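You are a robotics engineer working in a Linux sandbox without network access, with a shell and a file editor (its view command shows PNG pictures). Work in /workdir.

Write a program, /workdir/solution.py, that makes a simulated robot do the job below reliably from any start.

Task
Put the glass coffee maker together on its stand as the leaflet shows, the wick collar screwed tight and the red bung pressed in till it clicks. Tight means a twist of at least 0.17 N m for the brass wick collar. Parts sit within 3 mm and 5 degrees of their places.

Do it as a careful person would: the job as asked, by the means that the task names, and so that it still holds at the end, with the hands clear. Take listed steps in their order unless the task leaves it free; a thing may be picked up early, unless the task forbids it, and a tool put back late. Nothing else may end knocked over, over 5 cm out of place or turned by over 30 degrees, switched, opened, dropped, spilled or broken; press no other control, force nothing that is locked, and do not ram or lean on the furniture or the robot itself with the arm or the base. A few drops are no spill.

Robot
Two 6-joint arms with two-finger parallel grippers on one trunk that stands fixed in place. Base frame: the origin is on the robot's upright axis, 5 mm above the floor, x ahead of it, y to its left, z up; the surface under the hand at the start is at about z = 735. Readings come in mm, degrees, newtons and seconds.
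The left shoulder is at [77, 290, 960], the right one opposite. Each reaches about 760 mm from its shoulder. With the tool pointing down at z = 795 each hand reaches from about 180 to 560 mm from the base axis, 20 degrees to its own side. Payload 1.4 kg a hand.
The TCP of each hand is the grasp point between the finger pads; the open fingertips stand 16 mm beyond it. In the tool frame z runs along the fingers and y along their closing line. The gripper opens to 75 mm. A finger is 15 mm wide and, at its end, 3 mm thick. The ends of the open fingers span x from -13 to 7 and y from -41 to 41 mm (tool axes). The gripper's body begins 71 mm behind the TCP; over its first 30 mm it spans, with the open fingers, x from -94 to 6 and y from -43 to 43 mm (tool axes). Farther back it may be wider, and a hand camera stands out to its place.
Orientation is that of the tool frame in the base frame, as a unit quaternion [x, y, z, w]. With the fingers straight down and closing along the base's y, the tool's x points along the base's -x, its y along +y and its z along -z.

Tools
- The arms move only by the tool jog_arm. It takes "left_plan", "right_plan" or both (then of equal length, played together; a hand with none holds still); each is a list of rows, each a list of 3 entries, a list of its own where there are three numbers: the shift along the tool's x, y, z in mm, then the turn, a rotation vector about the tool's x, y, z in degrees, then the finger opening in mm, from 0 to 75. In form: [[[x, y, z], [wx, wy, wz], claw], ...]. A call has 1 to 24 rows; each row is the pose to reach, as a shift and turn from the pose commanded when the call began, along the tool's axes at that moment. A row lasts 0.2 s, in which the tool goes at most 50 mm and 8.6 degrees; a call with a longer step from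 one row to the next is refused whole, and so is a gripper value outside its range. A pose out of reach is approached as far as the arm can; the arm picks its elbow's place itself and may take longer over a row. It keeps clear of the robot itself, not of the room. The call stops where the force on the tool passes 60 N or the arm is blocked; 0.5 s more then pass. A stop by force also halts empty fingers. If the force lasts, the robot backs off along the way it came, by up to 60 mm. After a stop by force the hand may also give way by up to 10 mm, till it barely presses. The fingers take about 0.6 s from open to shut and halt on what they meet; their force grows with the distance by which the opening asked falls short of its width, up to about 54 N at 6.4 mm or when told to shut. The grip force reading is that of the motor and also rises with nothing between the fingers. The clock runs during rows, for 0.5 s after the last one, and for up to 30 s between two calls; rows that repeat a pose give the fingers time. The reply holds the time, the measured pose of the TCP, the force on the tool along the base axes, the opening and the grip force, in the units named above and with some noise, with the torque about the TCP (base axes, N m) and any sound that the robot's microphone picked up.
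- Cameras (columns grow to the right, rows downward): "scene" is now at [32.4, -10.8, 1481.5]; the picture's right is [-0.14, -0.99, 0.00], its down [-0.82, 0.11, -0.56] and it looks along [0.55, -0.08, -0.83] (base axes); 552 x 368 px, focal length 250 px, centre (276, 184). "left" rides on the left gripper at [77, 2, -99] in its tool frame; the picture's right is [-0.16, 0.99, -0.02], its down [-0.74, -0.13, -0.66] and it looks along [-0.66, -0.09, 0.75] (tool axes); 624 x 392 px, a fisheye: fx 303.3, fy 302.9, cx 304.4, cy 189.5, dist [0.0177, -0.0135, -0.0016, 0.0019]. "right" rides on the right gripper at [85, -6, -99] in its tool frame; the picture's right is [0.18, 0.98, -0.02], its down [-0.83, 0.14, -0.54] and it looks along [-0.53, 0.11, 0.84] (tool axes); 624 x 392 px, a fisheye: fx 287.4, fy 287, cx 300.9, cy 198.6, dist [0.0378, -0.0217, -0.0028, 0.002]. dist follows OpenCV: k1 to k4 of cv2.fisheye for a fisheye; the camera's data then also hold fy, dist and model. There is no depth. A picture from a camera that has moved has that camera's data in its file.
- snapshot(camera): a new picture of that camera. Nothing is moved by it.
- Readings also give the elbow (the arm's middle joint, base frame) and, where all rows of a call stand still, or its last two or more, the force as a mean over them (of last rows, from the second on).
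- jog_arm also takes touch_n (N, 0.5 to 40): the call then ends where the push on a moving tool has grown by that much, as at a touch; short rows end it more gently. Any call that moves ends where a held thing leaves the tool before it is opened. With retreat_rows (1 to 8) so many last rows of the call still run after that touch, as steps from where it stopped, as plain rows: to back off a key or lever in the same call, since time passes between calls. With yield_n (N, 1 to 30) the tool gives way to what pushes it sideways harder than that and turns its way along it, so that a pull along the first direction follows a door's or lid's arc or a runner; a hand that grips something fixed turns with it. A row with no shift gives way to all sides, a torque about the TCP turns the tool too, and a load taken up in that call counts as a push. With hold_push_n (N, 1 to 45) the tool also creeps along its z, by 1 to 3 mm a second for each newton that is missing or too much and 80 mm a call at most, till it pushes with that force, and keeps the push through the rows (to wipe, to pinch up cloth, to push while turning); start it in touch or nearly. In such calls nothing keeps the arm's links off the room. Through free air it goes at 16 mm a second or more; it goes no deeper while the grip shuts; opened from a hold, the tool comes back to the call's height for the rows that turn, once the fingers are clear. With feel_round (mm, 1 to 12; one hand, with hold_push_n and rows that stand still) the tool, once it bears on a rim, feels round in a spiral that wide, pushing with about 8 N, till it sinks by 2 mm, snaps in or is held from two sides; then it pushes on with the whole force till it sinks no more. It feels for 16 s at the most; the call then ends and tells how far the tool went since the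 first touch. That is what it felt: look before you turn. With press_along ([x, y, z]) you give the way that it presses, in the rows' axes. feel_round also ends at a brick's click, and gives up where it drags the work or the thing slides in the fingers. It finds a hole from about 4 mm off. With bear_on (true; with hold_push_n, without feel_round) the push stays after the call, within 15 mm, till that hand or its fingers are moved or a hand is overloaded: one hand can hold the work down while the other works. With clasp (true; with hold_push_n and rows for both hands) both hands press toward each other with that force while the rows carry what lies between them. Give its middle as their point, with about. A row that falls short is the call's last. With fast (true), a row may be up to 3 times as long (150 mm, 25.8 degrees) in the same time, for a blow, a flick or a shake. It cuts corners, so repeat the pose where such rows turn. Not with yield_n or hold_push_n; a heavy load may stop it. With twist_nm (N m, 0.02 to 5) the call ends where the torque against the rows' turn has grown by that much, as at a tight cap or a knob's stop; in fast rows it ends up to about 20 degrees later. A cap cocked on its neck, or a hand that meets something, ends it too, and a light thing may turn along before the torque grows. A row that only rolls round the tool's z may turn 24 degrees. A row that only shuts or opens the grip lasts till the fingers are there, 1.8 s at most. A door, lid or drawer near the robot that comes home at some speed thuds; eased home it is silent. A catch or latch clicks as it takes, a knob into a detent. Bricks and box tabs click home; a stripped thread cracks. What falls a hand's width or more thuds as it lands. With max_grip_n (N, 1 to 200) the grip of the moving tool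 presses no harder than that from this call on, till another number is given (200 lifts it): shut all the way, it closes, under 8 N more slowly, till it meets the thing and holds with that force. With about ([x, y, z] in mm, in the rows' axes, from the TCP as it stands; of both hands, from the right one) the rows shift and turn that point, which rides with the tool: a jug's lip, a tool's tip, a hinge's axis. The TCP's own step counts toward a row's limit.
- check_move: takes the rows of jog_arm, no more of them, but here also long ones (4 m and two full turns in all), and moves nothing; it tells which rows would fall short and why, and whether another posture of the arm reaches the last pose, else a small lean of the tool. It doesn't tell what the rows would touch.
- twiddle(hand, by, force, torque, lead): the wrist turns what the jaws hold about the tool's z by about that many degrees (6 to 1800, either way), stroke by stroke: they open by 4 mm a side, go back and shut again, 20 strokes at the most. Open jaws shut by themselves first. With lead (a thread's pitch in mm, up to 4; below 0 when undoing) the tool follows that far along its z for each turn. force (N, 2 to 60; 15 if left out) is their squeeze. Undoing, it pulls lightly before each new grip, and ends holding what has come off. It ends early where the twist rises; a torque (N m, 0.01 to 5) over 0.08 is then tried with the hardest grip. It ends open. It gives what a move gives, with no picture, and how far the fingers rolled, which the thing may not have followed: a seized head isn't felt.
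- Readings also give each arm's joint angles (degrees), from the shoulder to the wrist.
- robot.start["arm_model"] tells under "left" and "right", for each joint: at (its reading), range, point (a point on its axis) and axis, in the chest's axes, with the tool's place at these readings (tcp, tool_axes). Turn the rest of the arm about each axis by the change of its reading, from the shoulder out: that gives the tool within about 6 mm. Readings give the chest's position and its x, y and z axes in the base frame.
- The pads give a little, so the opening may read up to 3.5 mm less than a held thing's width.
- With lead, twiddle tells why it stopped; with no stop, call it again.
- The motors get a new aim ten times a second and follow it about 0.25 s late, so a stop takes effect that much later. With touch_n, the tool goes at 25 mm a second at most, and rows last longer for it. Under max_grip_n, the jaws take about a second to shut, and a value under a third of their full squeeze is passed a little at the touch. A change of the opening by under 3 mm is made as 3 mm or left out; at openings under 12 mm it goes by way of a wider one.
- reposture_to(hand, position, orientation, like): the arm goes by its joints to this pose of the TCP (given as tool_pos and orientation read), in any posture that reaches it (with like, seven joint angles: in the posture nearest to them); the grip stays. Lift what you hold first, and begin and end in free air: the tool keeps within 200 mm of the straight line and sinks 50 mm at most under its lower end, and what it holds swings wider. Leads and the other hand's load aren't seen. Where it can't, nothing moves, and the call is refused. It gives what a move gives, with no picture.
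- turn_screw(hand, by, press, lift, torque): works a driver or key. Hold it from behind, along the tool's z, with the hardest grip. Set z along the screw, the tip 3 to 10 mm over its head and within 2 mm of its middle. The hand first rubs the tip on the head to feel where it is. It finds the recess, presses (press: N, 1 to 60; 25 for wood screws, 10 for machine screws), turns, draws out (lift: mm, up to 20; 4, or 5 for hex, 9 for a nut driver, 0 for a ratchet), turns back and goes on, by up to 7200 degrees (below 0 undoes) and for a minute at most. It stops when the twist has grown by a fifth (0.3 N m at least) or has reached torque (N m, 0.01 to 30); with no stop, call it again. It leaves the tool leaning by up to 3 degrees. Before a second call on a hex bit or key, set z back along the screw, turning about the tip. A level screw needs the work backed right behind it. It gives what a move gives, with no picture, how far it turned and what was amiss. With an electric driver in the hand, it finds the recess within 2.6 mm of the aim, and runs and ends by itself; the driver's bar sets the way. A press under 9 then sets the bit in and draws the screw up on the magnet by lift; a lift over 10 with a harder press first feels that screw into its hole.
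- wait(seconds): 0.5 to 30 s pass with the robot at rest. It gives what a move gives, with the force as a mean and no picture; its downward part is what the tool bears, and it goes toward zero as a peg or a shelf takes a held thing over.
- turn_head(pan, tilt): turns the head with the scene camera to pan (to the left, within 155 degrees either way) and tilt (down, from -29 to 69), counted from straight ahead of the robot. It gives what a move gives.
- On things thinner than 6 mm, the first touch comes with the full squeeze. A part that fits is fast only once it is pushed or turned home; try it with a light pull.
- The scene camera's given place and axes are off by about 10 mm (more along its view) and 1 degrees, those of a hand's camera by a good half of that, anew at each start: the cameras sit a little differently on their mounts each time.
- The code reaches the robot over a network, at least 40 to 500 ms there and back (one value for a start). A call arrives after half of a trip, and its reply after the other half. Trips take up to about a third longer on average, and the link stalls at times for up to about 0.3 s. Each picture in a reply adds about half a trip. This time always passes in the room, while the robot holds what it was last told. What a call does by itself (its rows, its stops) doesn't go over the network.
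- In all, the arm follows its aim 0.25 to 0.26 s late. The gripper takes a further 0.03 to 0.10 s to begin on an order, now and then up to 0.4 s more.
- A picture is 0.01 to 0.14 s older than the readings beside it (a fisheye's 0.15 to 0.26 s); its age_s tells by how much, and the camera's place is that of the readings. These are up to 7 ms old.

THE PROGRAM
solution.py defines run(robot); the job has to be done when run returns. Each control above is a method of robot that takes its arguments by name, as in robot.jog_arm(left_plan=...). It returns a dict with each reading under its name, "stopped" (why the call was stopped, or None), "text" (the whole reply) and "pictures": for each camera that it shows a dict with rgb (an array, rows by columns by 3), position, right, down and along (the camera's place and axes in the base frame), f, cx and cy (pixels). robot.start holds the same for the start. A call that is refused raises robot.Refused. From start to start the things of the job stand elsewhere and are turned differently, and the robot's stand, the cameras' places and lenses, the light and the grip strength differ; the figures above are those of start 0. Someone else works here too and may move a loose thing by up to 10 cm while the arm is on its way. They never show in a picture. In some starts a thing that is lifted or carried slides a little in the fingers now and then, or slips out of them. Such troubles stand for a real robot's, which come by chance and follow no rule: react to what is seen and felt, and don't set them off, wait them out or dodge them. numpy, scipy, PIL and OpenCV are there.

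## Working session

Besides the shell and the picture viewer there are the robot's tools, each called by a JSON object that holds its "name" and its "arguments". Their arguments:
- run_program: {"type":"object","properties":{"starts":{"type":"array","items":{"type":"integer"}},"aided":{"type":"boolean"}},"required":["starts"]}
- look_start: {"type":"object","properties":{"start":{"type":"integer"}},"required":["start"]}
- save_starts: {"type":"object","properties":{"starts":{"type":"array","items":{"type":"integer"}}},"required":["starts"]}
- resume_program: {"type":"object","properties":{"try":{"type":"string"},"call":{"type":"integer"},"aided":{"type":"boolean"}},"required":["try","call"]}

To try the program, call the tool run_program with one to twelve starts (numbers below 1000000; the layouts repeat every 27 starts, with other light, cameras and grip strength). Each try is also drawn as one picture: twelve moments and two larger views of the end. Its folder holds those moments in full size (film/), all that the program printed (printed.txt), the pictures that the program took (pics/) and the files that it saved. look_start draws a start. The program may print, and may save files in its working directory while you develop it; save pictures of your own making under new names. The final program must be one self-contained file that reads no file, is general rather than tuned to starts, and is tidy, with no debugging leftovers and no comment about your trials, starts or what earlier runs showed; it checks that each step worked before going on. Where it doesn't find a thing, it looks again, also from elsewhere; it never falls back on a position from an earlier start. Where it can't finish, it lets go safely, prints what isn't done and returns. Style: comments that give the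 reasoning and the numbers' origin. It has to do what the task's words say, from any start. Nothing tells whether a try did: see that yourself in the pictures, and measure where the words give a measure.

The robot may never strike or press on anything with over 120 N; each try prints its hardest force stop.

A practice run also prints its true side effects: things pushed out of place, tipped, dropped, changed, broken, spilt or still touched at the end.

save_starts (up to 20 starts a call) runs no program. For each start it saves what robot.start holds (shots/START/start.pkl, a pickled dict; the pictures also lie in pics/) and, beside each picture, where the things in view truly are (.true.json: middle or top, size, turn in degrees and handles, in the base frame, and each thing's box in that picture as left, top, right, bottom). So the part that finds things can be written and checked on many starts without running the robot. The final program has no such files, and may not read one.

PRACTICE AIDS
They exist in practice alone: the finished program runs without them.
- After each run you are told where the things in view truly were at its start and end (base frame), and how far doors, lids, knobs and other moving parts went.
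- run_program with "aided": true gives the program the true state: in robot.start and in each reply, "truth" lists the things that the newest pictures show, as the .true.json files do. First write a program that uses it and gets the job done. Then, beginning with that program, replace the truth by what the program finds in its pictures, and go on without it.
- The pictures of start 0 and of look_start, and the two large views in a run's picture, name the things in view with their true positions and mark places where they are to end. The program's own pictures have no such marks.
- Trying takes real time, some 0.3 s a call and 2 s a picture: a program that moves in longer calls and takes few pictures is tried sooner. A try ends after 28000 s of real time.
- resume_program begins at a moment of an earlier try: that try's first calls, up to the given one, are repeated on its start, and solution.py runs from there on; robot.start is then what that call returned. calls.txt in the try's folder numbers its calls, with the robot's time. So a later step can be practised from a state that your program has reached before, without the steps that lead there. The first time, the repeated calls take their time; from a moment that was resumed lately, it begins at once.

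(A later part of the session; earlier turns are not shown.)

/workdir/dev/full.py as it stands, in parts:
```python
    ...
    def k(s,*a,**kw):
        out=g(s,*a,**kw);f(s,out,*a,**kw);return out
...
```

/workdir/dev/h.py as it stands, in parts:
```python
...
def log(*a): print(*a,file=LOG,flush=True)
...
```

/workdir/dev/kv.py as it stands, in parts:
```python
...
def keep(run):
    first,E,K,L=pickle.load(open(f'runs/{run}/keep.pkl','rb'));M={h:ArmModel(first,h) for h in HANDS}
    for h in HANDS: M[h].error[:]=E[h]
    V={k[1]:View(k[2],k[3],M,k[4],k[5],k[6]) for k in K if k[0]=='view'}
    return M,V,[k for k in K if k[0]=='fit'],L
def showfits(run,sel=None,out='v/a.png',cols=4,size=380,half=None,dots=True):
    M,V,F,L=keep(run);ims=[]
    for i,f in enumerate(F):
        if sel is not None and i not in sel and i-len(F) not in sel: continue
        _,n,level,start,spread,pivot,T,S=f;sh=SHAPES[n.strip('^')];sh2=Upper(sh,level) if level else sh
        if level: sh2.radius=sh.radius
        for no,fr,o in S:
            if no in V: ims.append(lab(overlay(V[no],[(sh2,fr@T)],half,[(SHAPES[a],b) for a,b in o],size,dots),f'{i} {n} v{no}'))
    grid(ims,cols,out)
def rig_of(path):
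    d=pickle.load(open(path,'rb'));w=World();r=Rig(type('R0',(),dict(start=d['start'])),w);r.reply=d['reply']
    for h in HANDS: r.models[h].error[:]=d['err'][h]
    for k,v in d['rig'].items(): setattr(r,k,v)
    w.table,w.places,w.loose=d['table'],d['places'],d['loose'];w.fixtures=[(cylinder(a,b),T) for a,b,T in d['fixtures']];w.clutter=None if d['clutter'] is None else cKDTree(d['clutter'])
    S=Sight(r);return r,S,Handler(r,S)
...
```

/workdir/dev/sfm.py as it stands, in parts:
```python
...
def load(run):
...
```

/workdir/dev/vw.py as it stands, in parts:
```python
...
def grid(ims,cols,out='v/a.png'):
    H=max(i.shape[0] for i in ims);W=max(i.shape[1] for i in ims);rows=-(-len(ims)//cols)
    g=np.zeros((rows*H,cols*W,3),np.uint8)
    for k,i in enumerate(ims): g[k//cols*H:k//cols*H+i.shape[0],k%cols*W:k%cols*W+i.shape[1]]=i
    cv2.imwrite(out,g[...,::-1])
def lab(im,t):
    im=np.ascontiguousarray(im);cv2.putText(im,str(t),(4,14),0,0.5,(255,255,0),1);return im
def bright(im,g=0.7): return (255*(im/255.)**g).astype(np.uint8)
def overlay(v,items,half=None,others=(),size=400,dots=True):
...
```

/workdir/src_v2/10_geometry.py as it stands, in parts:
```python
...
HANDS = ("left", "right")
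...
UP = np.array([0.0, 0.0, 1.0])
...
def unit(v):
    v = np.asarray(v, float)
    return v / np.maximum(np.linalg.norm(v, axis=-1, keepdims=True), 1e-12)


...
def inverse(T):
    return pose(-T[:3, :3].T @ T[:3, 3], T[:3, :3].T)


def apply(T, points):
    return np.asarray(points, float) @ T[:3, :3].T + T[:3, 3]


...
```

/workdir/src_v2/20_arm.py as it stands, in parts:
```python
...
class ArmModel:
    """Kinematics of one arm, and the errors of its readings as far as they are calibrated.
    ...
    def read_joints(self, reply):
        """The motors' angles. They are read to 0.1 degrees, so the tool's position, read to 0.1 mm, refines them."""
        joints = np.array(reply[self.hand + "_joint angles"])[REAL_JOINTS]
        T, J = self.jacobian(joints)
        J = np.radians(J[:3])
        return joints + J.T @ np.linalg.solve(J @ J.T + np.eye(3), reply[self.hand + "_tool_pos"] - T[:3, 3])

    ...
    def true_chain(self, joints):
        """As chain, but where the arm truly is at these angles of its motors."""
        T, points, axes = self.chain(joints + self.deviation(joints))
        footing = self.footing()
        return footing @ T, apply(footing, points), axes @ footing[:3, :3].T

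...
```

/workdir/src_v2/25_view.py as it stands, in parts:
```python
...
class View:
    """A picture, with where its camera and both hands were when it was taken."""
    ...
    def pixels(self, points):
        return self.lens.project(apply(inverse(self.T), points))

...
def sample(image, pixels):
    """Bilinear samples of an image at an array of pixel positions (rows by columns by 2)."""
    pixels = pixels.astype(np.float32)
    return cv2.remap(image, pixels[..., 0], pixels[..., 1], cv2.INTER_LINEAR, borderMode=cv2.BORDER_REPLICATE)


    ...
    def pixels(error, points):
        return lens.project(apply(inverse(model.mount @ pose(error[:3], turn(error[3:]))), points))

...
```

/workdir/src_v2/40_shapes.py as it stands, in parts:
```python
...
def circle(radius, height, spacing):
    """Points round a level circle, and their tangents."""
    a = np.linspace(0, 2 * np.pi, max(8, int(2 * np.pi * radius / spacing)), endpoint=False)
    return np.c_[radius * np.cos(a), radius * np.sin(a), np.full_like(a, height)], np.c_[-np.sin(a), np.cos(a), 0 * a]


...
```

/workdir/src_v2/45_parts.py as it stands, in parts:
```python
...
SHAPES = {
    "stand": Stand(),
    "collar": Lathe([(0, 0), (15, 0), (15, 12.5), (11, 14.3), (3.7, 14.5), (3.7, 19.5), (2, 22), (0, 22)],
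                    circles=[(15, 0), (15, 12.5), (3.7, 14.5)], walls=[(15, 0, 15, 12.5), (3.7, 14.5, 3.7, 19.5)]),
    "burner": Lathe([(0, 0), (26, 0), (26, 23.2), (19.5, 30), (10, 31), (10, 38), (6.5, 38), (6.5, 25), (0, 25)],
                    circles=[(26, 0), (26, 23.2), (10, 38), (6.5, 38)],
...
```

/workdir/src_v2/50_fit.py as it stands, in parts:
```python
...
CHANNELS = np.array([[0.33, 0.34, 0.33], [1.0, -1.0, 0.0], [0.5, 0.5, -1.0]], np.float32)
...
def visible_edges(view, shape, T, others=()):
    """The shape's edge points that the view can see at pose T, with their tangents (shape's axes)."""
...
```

```bash
cd /workdir && cat > dev/t20.py <<'E'
exec(open('/workdir/dev/kv.py').read().split("if __name__")[0])
def keep2(run,nos):
    first,E,K,L=pickle.load(open(f'runs/{run}/keep.pkl','rb'));M={h:ArmModel(first,h) for h in HANDS}
    for h in HANDS: M[h].error[:]=E[h]
    V={k[1]:View(k[2],k[3],M,k[4],k[5],k[6]) for k in K if k[0]=='view' and k[1] in nos}
    return M,V,[k for k in K if k[0]=='fit'],L
ims=[]
for run,nos in (('031_start6',[470,473,481]),('031_start7',[500,503,515]),('031_start4',[550,553])):
    M,V,F,L=keep2(run,nos)
    for f in F:
        if f[1]=='funnel':
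            for no,fr,o in f[-1]:
                if no in V:
                    v=V[no];T=fr@f[6];c=v.pixels(T[:3,3]);half=35;size=300;sc=size/2/half
                    A=np.array([[-sc,0,size/2+sc*c[0]],[0,-sc,size/2+sc*c[1]]])
                    im=bright(cv2.warpAffine(v.rgb,A,(size,size),flags=cv2.INTER_CUBIC)).copy();im0=im.copy()
                    P,_=visible_edges(v,SHAPES['funnel'],T,[])
                    for p in v.pixels(apply(T,P))@A[:,:2].T+A[:,2]: cv2.circle(im,tuple(np.round(p*16).astype(int)),14,(0,255,0),-1,cv2.LINE_AA,4)
                    ims+=[lab(im0,f'{run} {no}'),im]
grid(ims,4)
E
python3 dev/t20.py
```

```text
(no output)
```

View /workdir/v/a.png

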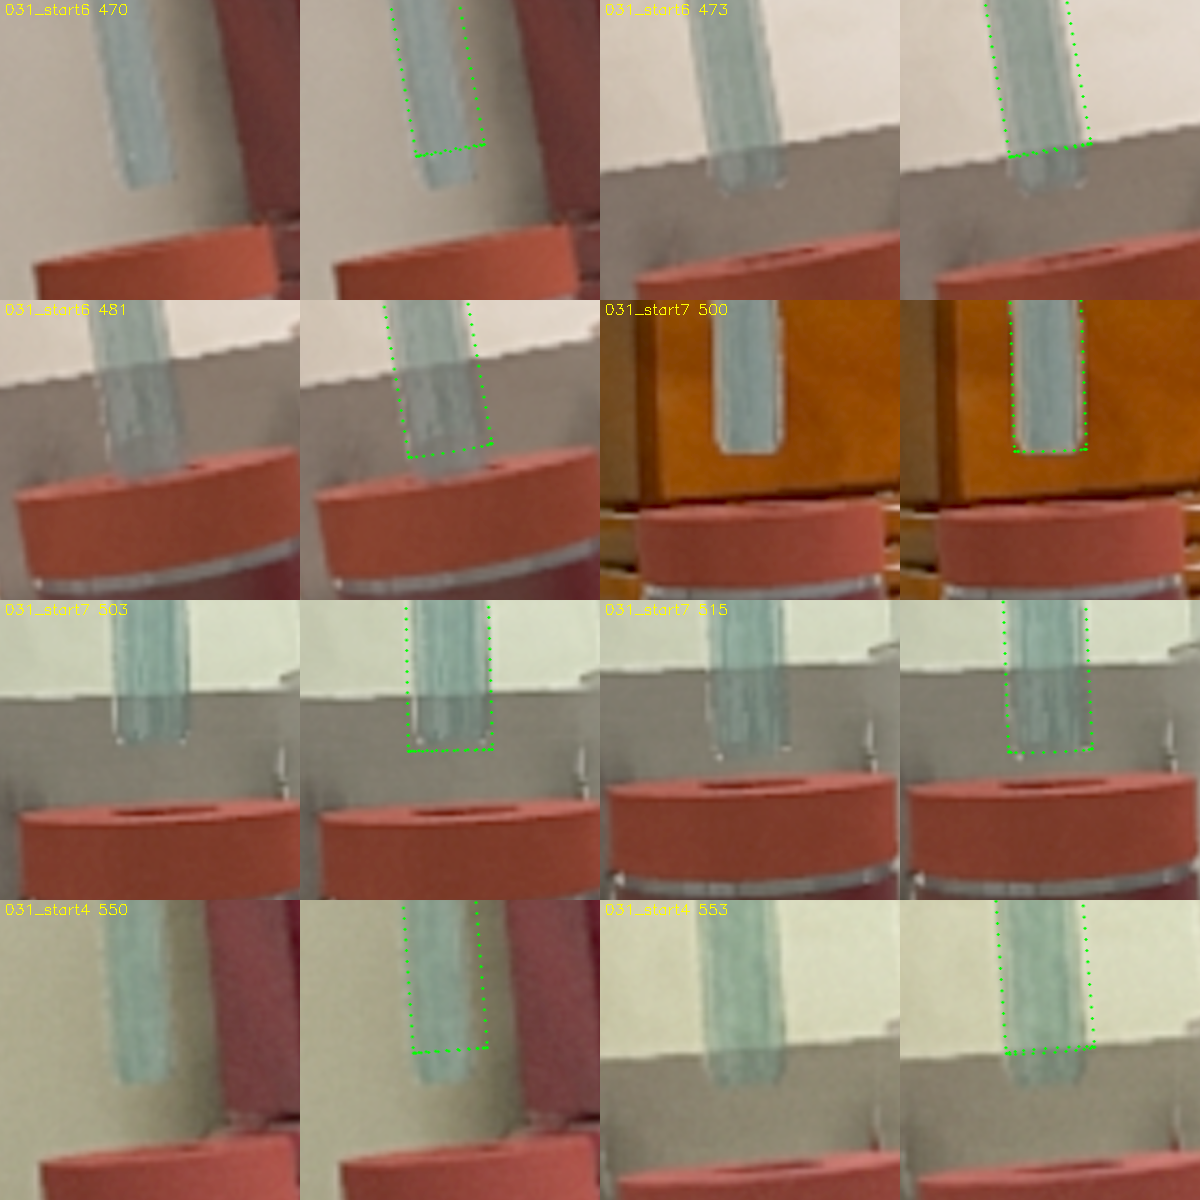

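```bash
cd /workdir && cat >> dev/kv.py <<'E'
E
python3 - <<'E'
s=open('/workdir/dev/kv.py').read()
s=s.replace("def showfits","""def keep2(run,nos):
    first,E,K,L=pickle.load(open(f'runs/{run}/keep.pkl','rb'));M={h:ArmModel(first,h) for h in HANDS}
    for h in HANDS: M[h].error[:]=E[h]
    V={k[1]:View(k[2],k[3],M,k[4],k[5],k[6]) for k in K if k[0]=='view' and k[1] in nos}
    return M,V,[k for k in K if k[0]=='fit'],L
def showfits""",1)
open('/workdir/dev/kv.py','w').write(s)
E
cat > dev/t20.py <<'E'
exec(open('/workdir/dev/kv.py').read().split("if __name")[0])
ims=[]
for run,nos in (('031_start6',[473]),('031_start7',[500,503])):
    M,V,F,L=keep2(run,nos)
    for f in F:
        if f[1]=='funnel':
            for no,fr,o in f[-1]:
                if no in V:
                    ims+=[overlay(V[no],[(SHAPES['funnel'],fr@f[6])],None,[],600,d) for d in (False,True)]
grid([i[:,120:480] for i in ims],3)
E
python3 dev/t20.py
```

```text
(no output)
```

View /workdir/v/a.png

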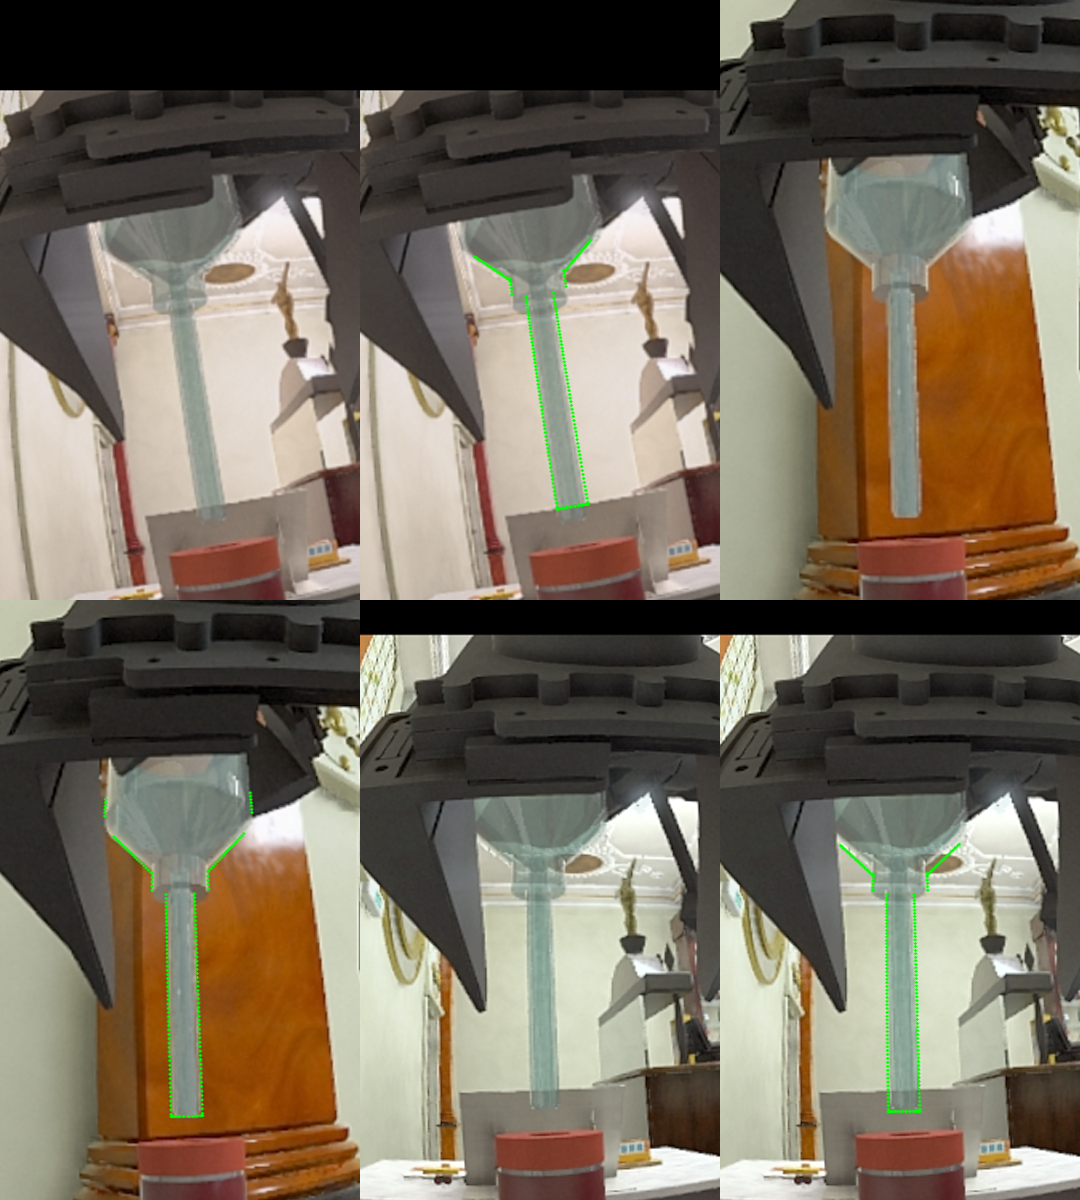

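```bash
cd /workdir && cat > dev/t21.py <<'E'
exec(open('/workdir/dev/kv.py').read().split("if __name")[0])
# cache the funnel's fits and views
out={}
for s in (1,4,5,6,7):
    first,E,K,L=pickle.load(open(f'runs/031_start{s}/keep.pkl','rb'))
    F=[k for k in K if k[0]=='fit' and k[1]=='funnel'];nos={x[0] for f in F for x in f[-1]}
    tr={i+1:{t['name'].split()[-1]:t for t in l[2].get('truth') or []} for i,l in enumerate(L) if i+1 in nos}
    out[s]=(first,E,[k for k in K if k[0]=='view' and k[1] in nos],F,tr)
    pickle.dump([(a,b,{k:v for k,v in c.items() if k!='text'}) for a,b,c in L],open(f'runs/031_start{s}/log.pkl','wb'))
    pickle.dump(out[s],open(f'dev/fun{s}.pkl','wb'))
E
python3 dev/t21.py; cat > dev/t22.py <<'E'
exec(open('/workdir/dev/kv.py').read().split("if __name")[0])
def fun(s):
    first,E,K,F,tr=pickle.load(open(f'dev/fun{s}.pkl','rb'));M={h:ArmModel(first,h) for h in HANDS}
    for h in HANDS: M[h].error[:]=E[h]
    return M,{k[1]:View(k[2],k[3],M,k[4],k[5],k[6]) for k in K},F,tr
def rect(v,T,xs,zs):
    eye=apply(inverse(T),v.T[:3,3]);a=unit(np.cross(UP,eye));P=xs[None,:,None]*a+zs[:,None,None]*UP
    return sample(v.rgb,v.pixels(apply(T,P)))
if __name__=='__main__':
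    ims=[]
    for s,nos in ((1,[465,470,473]),(4,[545,550,553]),(6,[465,470,473]),(7,[496,500,503])):
        M,V,F,tr=fun(s);done=set()
        for f in F:
            for no,fr,o in f[-1]:
                if no in nos and no not in done:
                    done.add(no);im=rect(V[no],fr@f[6],np.arange(-42,42,.28),np.arange(150,-10,-.4)).copy()
                    for r,z in SHAPES['funnel'].outline:
                        for sg in(1,-1): cv2.circle(im,(int((sg*r+42)/.28),int((150-z)/.4)),1,(255,0,0),-1)
                    ims.append(lab(im,f'{s} {no}'))
    grid(ims,4)
E
python3 dev/t22.py
```

```text
(no output)
```

View /workdir/v/a.png

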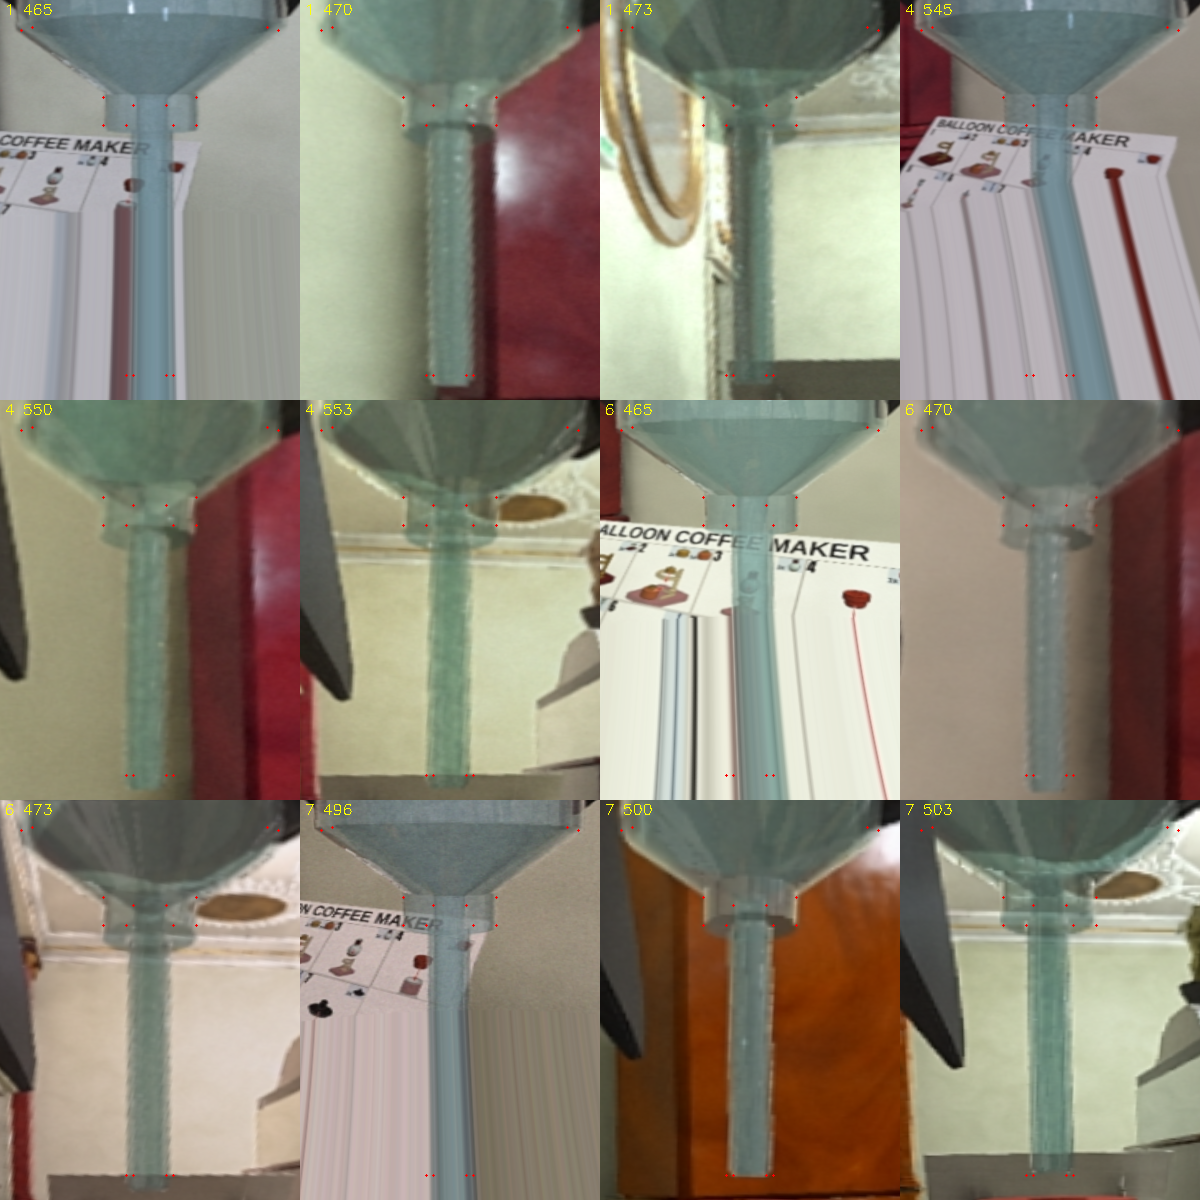

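```bash
cd /workdir && cat > dev/t23.py <<'E'
__name__='x';exec(open('/workdir/dev/t22.py').read())
from scipy.signal import find_peaks
for s,items in ((4,[(553,20,40),(553,60,80),(550,60,80)]),(6,[(473,20,40),(473,60,80),(470,40,60)]),(7,[(503,20,40),(503,60,80),(500,40,60)]),(1,[(465,101,106),(465,118,119),(465,126,127),(465,133,134)])):
    M,V,F,tr=fun(s)
    for no,z0,z1 in items:
        f=next(f for f in F for x in f[-1] if x[0]==no);fr=next(x[1] for x in f[-1] if x[0]==no);T=fr@f[6];v=V[no]
        W=12 if z0<100 else 40
        xs=np.arange(-W,W,.1);zs=np.linspace(z0,z1,30);eye=apply(inverse(T),v.T[:3,3]);a=unit(np.cross(UP,eye));P=xs[None,:,None]*a+zs[:,None,None]*UP
        c=sample(v.smooth,v.pixels(apply(T,P))).mean(0)@CHANNELS.T;mm=np.linalg.norm(eye-z0*UP)/300
        g=np.linalg.norm(ndimage.gaussian_filter1d(c,3*mm,axis=0,order=1),axis=1)*10*mm
        pk=find_peaks(g,height=0.006)[0];print(s,no,z0,'mm/px %.2f'%mm,[(round(xs[i],1),round(float(g[i]),3)) for i in pk])
E
python3 dev/t23.py | sed 's/np.float64//g'
```

```text
4 553 20 mm/px 0.64 [((-6.4), 0.046), ((-4.6), 0.024), ((-2.1), 0.007), ((0.3), 0.007), ((3.7), 0.027), ((5.6), 0.047)]
4 553 60 mm/px 0.67 [((-7.7), 0.007), ((-6.0), 0.046), ((-1.9), 0.01), ((4.4), 0.034), ((5.7), 0.036)]
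4 550 60 mm/px 0.79 [((-6.5), 0.032), ((-1.9), 0.009), ((0.1), 0.011), ((5.1), 0.044), ((10.6), 0.049)]
6 473 20 mm/px 0.65 [((-6.5), 0.049), ((-4.7), 0.023), ((3.8), 0.031), ((5.3), 0.05)]
6 473 60 mm/px 0.68 [((-6.2), 0.052), ((-2.2), 0.01), ((0.8), 0.008), ((4.2), 0.039), ((5.4), 0.042)]
6 470 40 mm/px 0.78 [((-6.6), 0.033), ((-4.0), 0.014), ((-2.1), 0.008), ((-0.0), 0.008), ((4.3), 0.023), ((10.0), 0.012)]
7 503 20 mm/px 0.64 [((-5.9), 0.053), ((-4.0), 0.032), ((-2.6), 0.007), ((-1.1), 0.007), ((2.7), 0.01), ((4.2), 0.034), ((6.3), 0.064)]
7 503 60 mm/px 0.67 [((-8.0), 0.007), ((-6.5), 0.063), ((-2.1), 0.016), ((0.7), 0.011), ((2.1), 0.007), ((4.0), 0.041), ((5.3), 0.049)]
7 500 40 mm/px 0.76 [((-6.6), 0.163), ((-1.3), 0.013), ((1.1), 0.012), ((6.3), 0.15), ((11.4), 0.007)]
1 465 101 mm/px 0.44 [((-39.8), 0.008), ((-12.9), 0.032), ((-8.9), 0.008), ((-3.9), 0.018), ((-2.9), 0.013), ((3.8), 0.008), ((4.9), 0.019), ((10.8), 0.016), ((13.1), 0.042)]
1 465 118 mm/px 0.44 [((-39.8), 0.009), ((-18.8), 0.009), ((-17.8), 0.007), ((-16.3), 0.017), ((-12.2), 0.006), ((10.0), 0.01), ((12.3), 0.017), ((18.3), 0.02)]
1 465 126 mm/px 0.44 [((-39.5), 0.011), ((-26.2), 0.026), ((-25.1), 0.006), ((-24.7), 0.007), ((-23.2), 0.011), ((-21.8), 0.007), ((-16.1), 0.006), ((16.7), 0.007), ((18.1), 0.008), ((20.2), 0.007), ((21.9), 0.011), ((25.7), 0.022)]
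1 465 133 mm/px 0.44 [((-39.8), 0.006), ((-32.9), 0.039), ((-30.8), 0.021), ((-26.5), 0.011), ((15.0), 0.007), ((29.5), 0.015), ((31.5), 0.017)]
```

```bash
cd /workdir && cat > dev/t24.py <<'E'
exec(open('/workdir/dev/kv.py').read().split("if __name")[0])
for s,a,b in ((5,503,513),(7,541,553),(7,574,584),(6,481,491),(1,479,489)):
    L=pickle.load(open(f'runs/031_start{s}/log.pkl','rb'));r,S,H=rig_of(f'runs/031_start{s}/state_step5.pkl');m=r.models['right'];print('==',s)
    for i in range(a-1,b-1):
        n,k,p=L[i]
        if n!='jog_arm' or 'right_plan' not in k: continue
        T=m.true_chain(m.read_joints(p))[0];t={t['name'].split()[-1]:t for t in p.get('truth') or []}
        print(i+1,len(k['right_plan']),np.round(k['right_plan'][-1][0],1),T[:3,3].round(1),(T[:3,2]*57.3).round(1),'roll %.1f'%(T[2,1]*57.3),p['right_force'],p['right_wrist_torque'],p['right_width'],[(t[x]['centre'][:2],t[x]['foot_top_z'][0],t[x]['tilt']) for x in ('funnel','bung') if x in t])
E
python3 dev/t24.py
```

```text
== 5
504 15 [12.4  0.7  4.8] [ 500.2 -101.6 1082.1] [ 48.7  22.8 -19.8] roll 0.8 [0.8, 0.3, 0.3] [0.0, 0.0, 0.02] 72.8 [([494.0, -101.0], 933.0, 1), ([493.0, -99.0], 918.0, 0)]
506 5 [13.8  1.9  5.7] [ 500.3 -101.  1069.2] [ 48.7  22.8 -19.7] roll 0.8 [1.2, 1.2, 0.7] [-0.04, 0.06, -0.01] 72.8 [([494.0, -101.0], 920.0, 1), ([493.0, -99.0], 918.0, 0)]
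507 11 [32.8  3.  12.2] [ 499.4 -100.5 1034.2] [ 48.7  22.8 -19.8] roll 0.8 [0.4, -1.1, -0.3] [0.02, 0.04, 0.03] 72.8 [([494.0, -100.0], 885.0, 1), ([493.0, -99.0], 918.0, 0)]
508 13 [42.3  3.4 15.7] [ 500.6 -100.1  994.8] [ 49.   23.  -18.9] roll 1.0 [2.8, 1.3, 2.7] [-0.17, 0.21, -0.01] 72.8 [([495.0, -98.0], 845.0, 1), ([495.0, -98.0], 918.0, 1)]
509 4 [31.6  1.6 -2.1] [500.2 -99.9 993.1] [ 48.8  23.1 -19.3] roll 0.9 [-1.4, -0.2, 4.6] [-0.11, 0.22, -0.01] 72.8 [([495.0, -98.0], 845.0, 1), ([494.0, -98.0], 918.0, 0)]
510 4 [-31.6  -2.3  -1.2] [500.8 -99.4 995. ] [ 49.   23.  -18.9] roll 0.9 [1.9, 1.6, 2.6] [-0.08, 0.3, -0.04] 72.8 [([495.0, -98.0], 845.0, 1), ([495.0, -97.0], 918.0, 1)]
511 24 [-87.5  -6.3 -33.1] [ 500.2 -100.8 1078.4] [ 48.8  22.7 -19.6] roll 0.9 [2.6, 2.6, -0.9] [0.05, -0.11, -0.02] 72.8 [([494.0, -99.0], 929.0, 1), ([493.0, -98.0], 918.0, 0)]
512 7 [-25.7  -2.2  -9. ] [ 499.  -100.7 1107.8] [ 48.7  22.7 -19.9] roll 1.0 [-1.9, -0.3, -2.6] [0.04, -0.06, 0.01] 72.8 [([492.0, -100.0], 958.0, 1), ([493.0, -98.0], 918.0, 0)]
== 7
544 15 [11.2 -0.6  4.7] [ 515.   -70.4 1100.3] [ 47.5  24.6 -20.5] roll 1.6 [0.4, 0.3, 0.3] [-0.06, -0.05, -0.02] 72.9 [([509.0, -76.0], 947.0, 1), ([509.0, -75.0], 934.0, 0)]
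546 4 [12.3 -0.1  5.3] [ 514.7  -70.  1088.9] [ 47.5  24.7 -20.6] roll 1.6 [2.2, 1.4, -0.1] [-0.06, 0.04, 0.05] 72.9 [([509.0, -76.0], 936.0, 1), ([509.0, -75.0], 934.0, 0)]
547 11 [33.7 -1.9 14.4] [ 514.2  -69.1 1052.2] [ 47.4  24.9 -20.5] roll 1.7 [3.2, 1.7, 1.2] [-0.11, 0.04, 0.0] 72.9 [([509.0, -76.0], 899.0, 1), ([509.0, -75.0], 934.0, 0)]
548 13 [41.6 -2.  17.3] [ 514.7  -68.  1013.2] [ 47.5  25.1 -20. ] roll 1.9 [1.0, 0.5, 0.4] [-0.12, 0.12, 0.04] 73.0 [([510.0, -74.0], 860.0, 2), ([509.0, -75.0], 934.0, 0)]
549 4 [30.8 -3.1 -0.1] [ 514.5  -68.5 1012.5] [ 47.5  25.1 -20. ] roll 1.8 [3.5, 1.3, 4.4] [-0.18, 0.13, 0.02] 73.0 [([509.0, -75.0], 860.0, 2), ([509.0, -75.0], 934.0, 0)]
550 4 [-30.8   1.5  -2.8] [ 515.7  -69.6 1013.4] [ 47.5  25.3 -19.6] roll 2.1 [1.1, -0.3, 1.5] [-0.16, 0.03, -0.01] 73.0 [([509.0, -75.0], 860.0, 2), ([509.0, -75.0], 934.0, 0)]
551 24 [-85.9   4.5 -36.8] [ 515.2  -69.9 1099.9] [ 47.5  25.  -20.1] roll 1.8 [-3.6, -1.9, -4.3] [0.0, -0.04, 0.04] 72.9 [([509.0, -76.0], 946.0, 2), ([508.0, -75.0], 934.0, 0)]
552 7 [-25.3   1.6  -9.9] [ 515.   -69.3 1126.9] [ 47.4  25.  -20.4] roll 1.9 [4.0, 1.3, -0.1] [0.03, -0.04, 0.08] 72.9 [([509.0, -76.0], 973.0, 2), ([508.0, -75.0], 934.0, 0)]
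== 7
577 15 [11.9 -0.9  4. ] [ 513.1  -72.5 1106.1] [ 48.1  25.  -18.6] roll 1.6 [3.9, 3.1, -0.4] [-0.01, -0.08, -0.05] 72.9 [([508.0, -77.0], 952.0, 1), ([508.0, -75.0], 934.0, 0)]
579 4 [12.6  1.5  4.8] [ 512.   -70.8 1091.6] [ 48.1  25.1 -18.5] roll 1.7 [1.6, -0.8, -0.2] [-0.04, 0.05, 0.02] 72.9 [([508.0, -77.0], 938.0, 1), ([508.0, -75.0], 934.0, 0)]
580 11 [34.2 -2.1 13.2] [ 512.   -70.3 1058. ] [ 48.1  25.2 -18.4] roll 1.6 [0.8, -0.3, 0.5] [-0.05, 0.06, -0.01] 72.9 [([508.0, -76.0], 904.0, 1), ([508.0, -75.0], 934.0, 0)]
581 13 [42.2 -2.6 15.7] [ 512.2  -71.3 1014.1] [ 48.1  25.3 -18.3] roll 1.6 [4.2, 2.8, 0.6] [-0.09, 0.07, -0.04] 72.9 [([507.0, -75.0], 860.0, 2), ([508.0, -75.0], 934.0, 0)]
582 4 [30.7 -4.4 -0.9] [ 512.3  -71.5 1012.3] [ 48.   25.1 -18.6] roll 1.9 [-2.8, 0.3, 0.9] [-0.04, -0.05, -0.01] 72.9 [([507.0, -75.0], 860.0, 2), ([508.0, -75.0], 934.0, 0)]
583 4 [-31.4   2.   -2.4] [ 512.   -70.  1013.6] [ 48.   25.4 -18.4] roll 2.0 [-4.6, -2.2, -2.5] [0.06, -0.06, 0.04] 72.9 [([508.0, -75.0], 860.0, 2), ([508.0, -75.0], 934.0, 0)]
== 6
484 15 [10.   0.7  4.4] [ 516.5    4.3 1089.4] [ 43.8  28.8 -23.1] roll -0.2 [-1.1, -1.4, -2.3] [-0.01, -0.03, -0.03] 73.3 [([525.0, 2.0], 938.0, 0), ([526.0, 1.0], 923.0, 0)]
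486 4 [10.8  0.9  3.8] [ 517.     4.5 1076.4] [ 43.9  28.8 -22.9] roll -0.2 [3.0, 1.5, 0.6] [-0.05, 0.06, -0.02] 73.3 [([526.0, 2.0], 925.0, 0), ([526.0, 2.0], 923.0, 0)]
487 12 [36.1  1.3 14.3] [ 516.4    4.9 1044.6] [ 44.   28.9 -22.6] roll -0.2 [-0.2, -0.1, 0.3] [-0.07, 0.03, 0.0] 73.3 [([525.0, 2.0], 893.0, 1), ([526.0, 1.0], 923.0, 0)]
488 13 [42.2  2.1 15.8] [ 517.9    4.9 1001.5] [ 44.   29.2 -22.2] roll -0.2 [0.3, -0.5, 1.1] [-0.14, 0.18, 0.0] 73.3 [([527.0, 3.0], 850.0, 0), ([527.0, 2.0], 923.0, 0)]
489 5 [33.8  0.3 -0.1] [517.1   5.1 999.6] [ 44.   29.1 -22.5] roll 0.0 [-3.2, -3.1, 2.1] [0.03, -0.09, 0.01] 73.3 [([526.0, 2.0], 850.0, 0), ([526.0, 1.0], 923.0, 0)]
490 5 [-32.   -0.   -3.6] [ 517.5    5.3 1001.3] [ 44.   29.2 -22.2] roll 0.2 [-1.4, -1.5, 0.0] [-0.02, -0.02, -0.01] 73.3 [([526.0, 2.0], 850.0, 0), ([526.0, 2.0], 923.0, 0)]
== 1
482 15 [11.   0.7  4.8] [ 512.9 -148.8 1093. ] [ 49.8  16.9 -22.7] roll -0.0 [0.1, 0.2, -2.0] [0.01, -0.04, 0.01] 72.3 [([512.0, -153.0], 942.0, 1), ([511.0, -153.0], 924.0, 0)]
484 4 [12.3  1.5  5. ] [ 512.8 -148.2 1080.3] [ 49.8  17.  -22.8] roll 0.1 [-3.0, -0.7, -2.3] [0.0, 0.07, 0.05] 72.3 [([512.0, -153.0], 929.0, 1), ([511.0, -153.0], 924.0, 0)]
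485 11 [33.8  4.2 13.6] [ 512.6 -148.1 1045.3] [ 49.8  16.9 -22.8] roll -0.0 [1.0, 0.1, 0.3] [0.0, 0.07, 0.0] 72.3 [([512.0, -153.0], 894.0, 1), ([511.0, -153.0], 924.0, 0)]
486 13 [41.9  4.5 16.4] [ 513.9 -148.2 1001.9] [ 50.   16.9 -22.4] roll -0.1 [3.1, 1.2, 0.1] [-0.07, 0.16, 0.02] 72.3 [([513.0, -153.0], 851.0, 0), ([513.0, -153.0], 924.0, 0)]
487 4 [30.8  3.  -1. ] [ 513.4 -148.2 1000.5] [ 49.9  16.9 -22.6] roll 0.2 [0.3, 0.4, 3.5] [-0.05, 0.01, 0.06] 72.3 [([513.0, -153.0], 851.0, 0), ([513.0, -153.0], 924.0, 0)]
488 4 [-29.2  -3.   -2.2] [ 513.8 -148.1 1001.6] [ 49.9  17.  -22.4] roll -0.1 [-1.2, -1.3, -1.6] [0.01, -0.03, -0.04] 72.3 [([514.0, -153.0], 851.0, 0), ([513.0, -153.0], 924.0, 0)]
```

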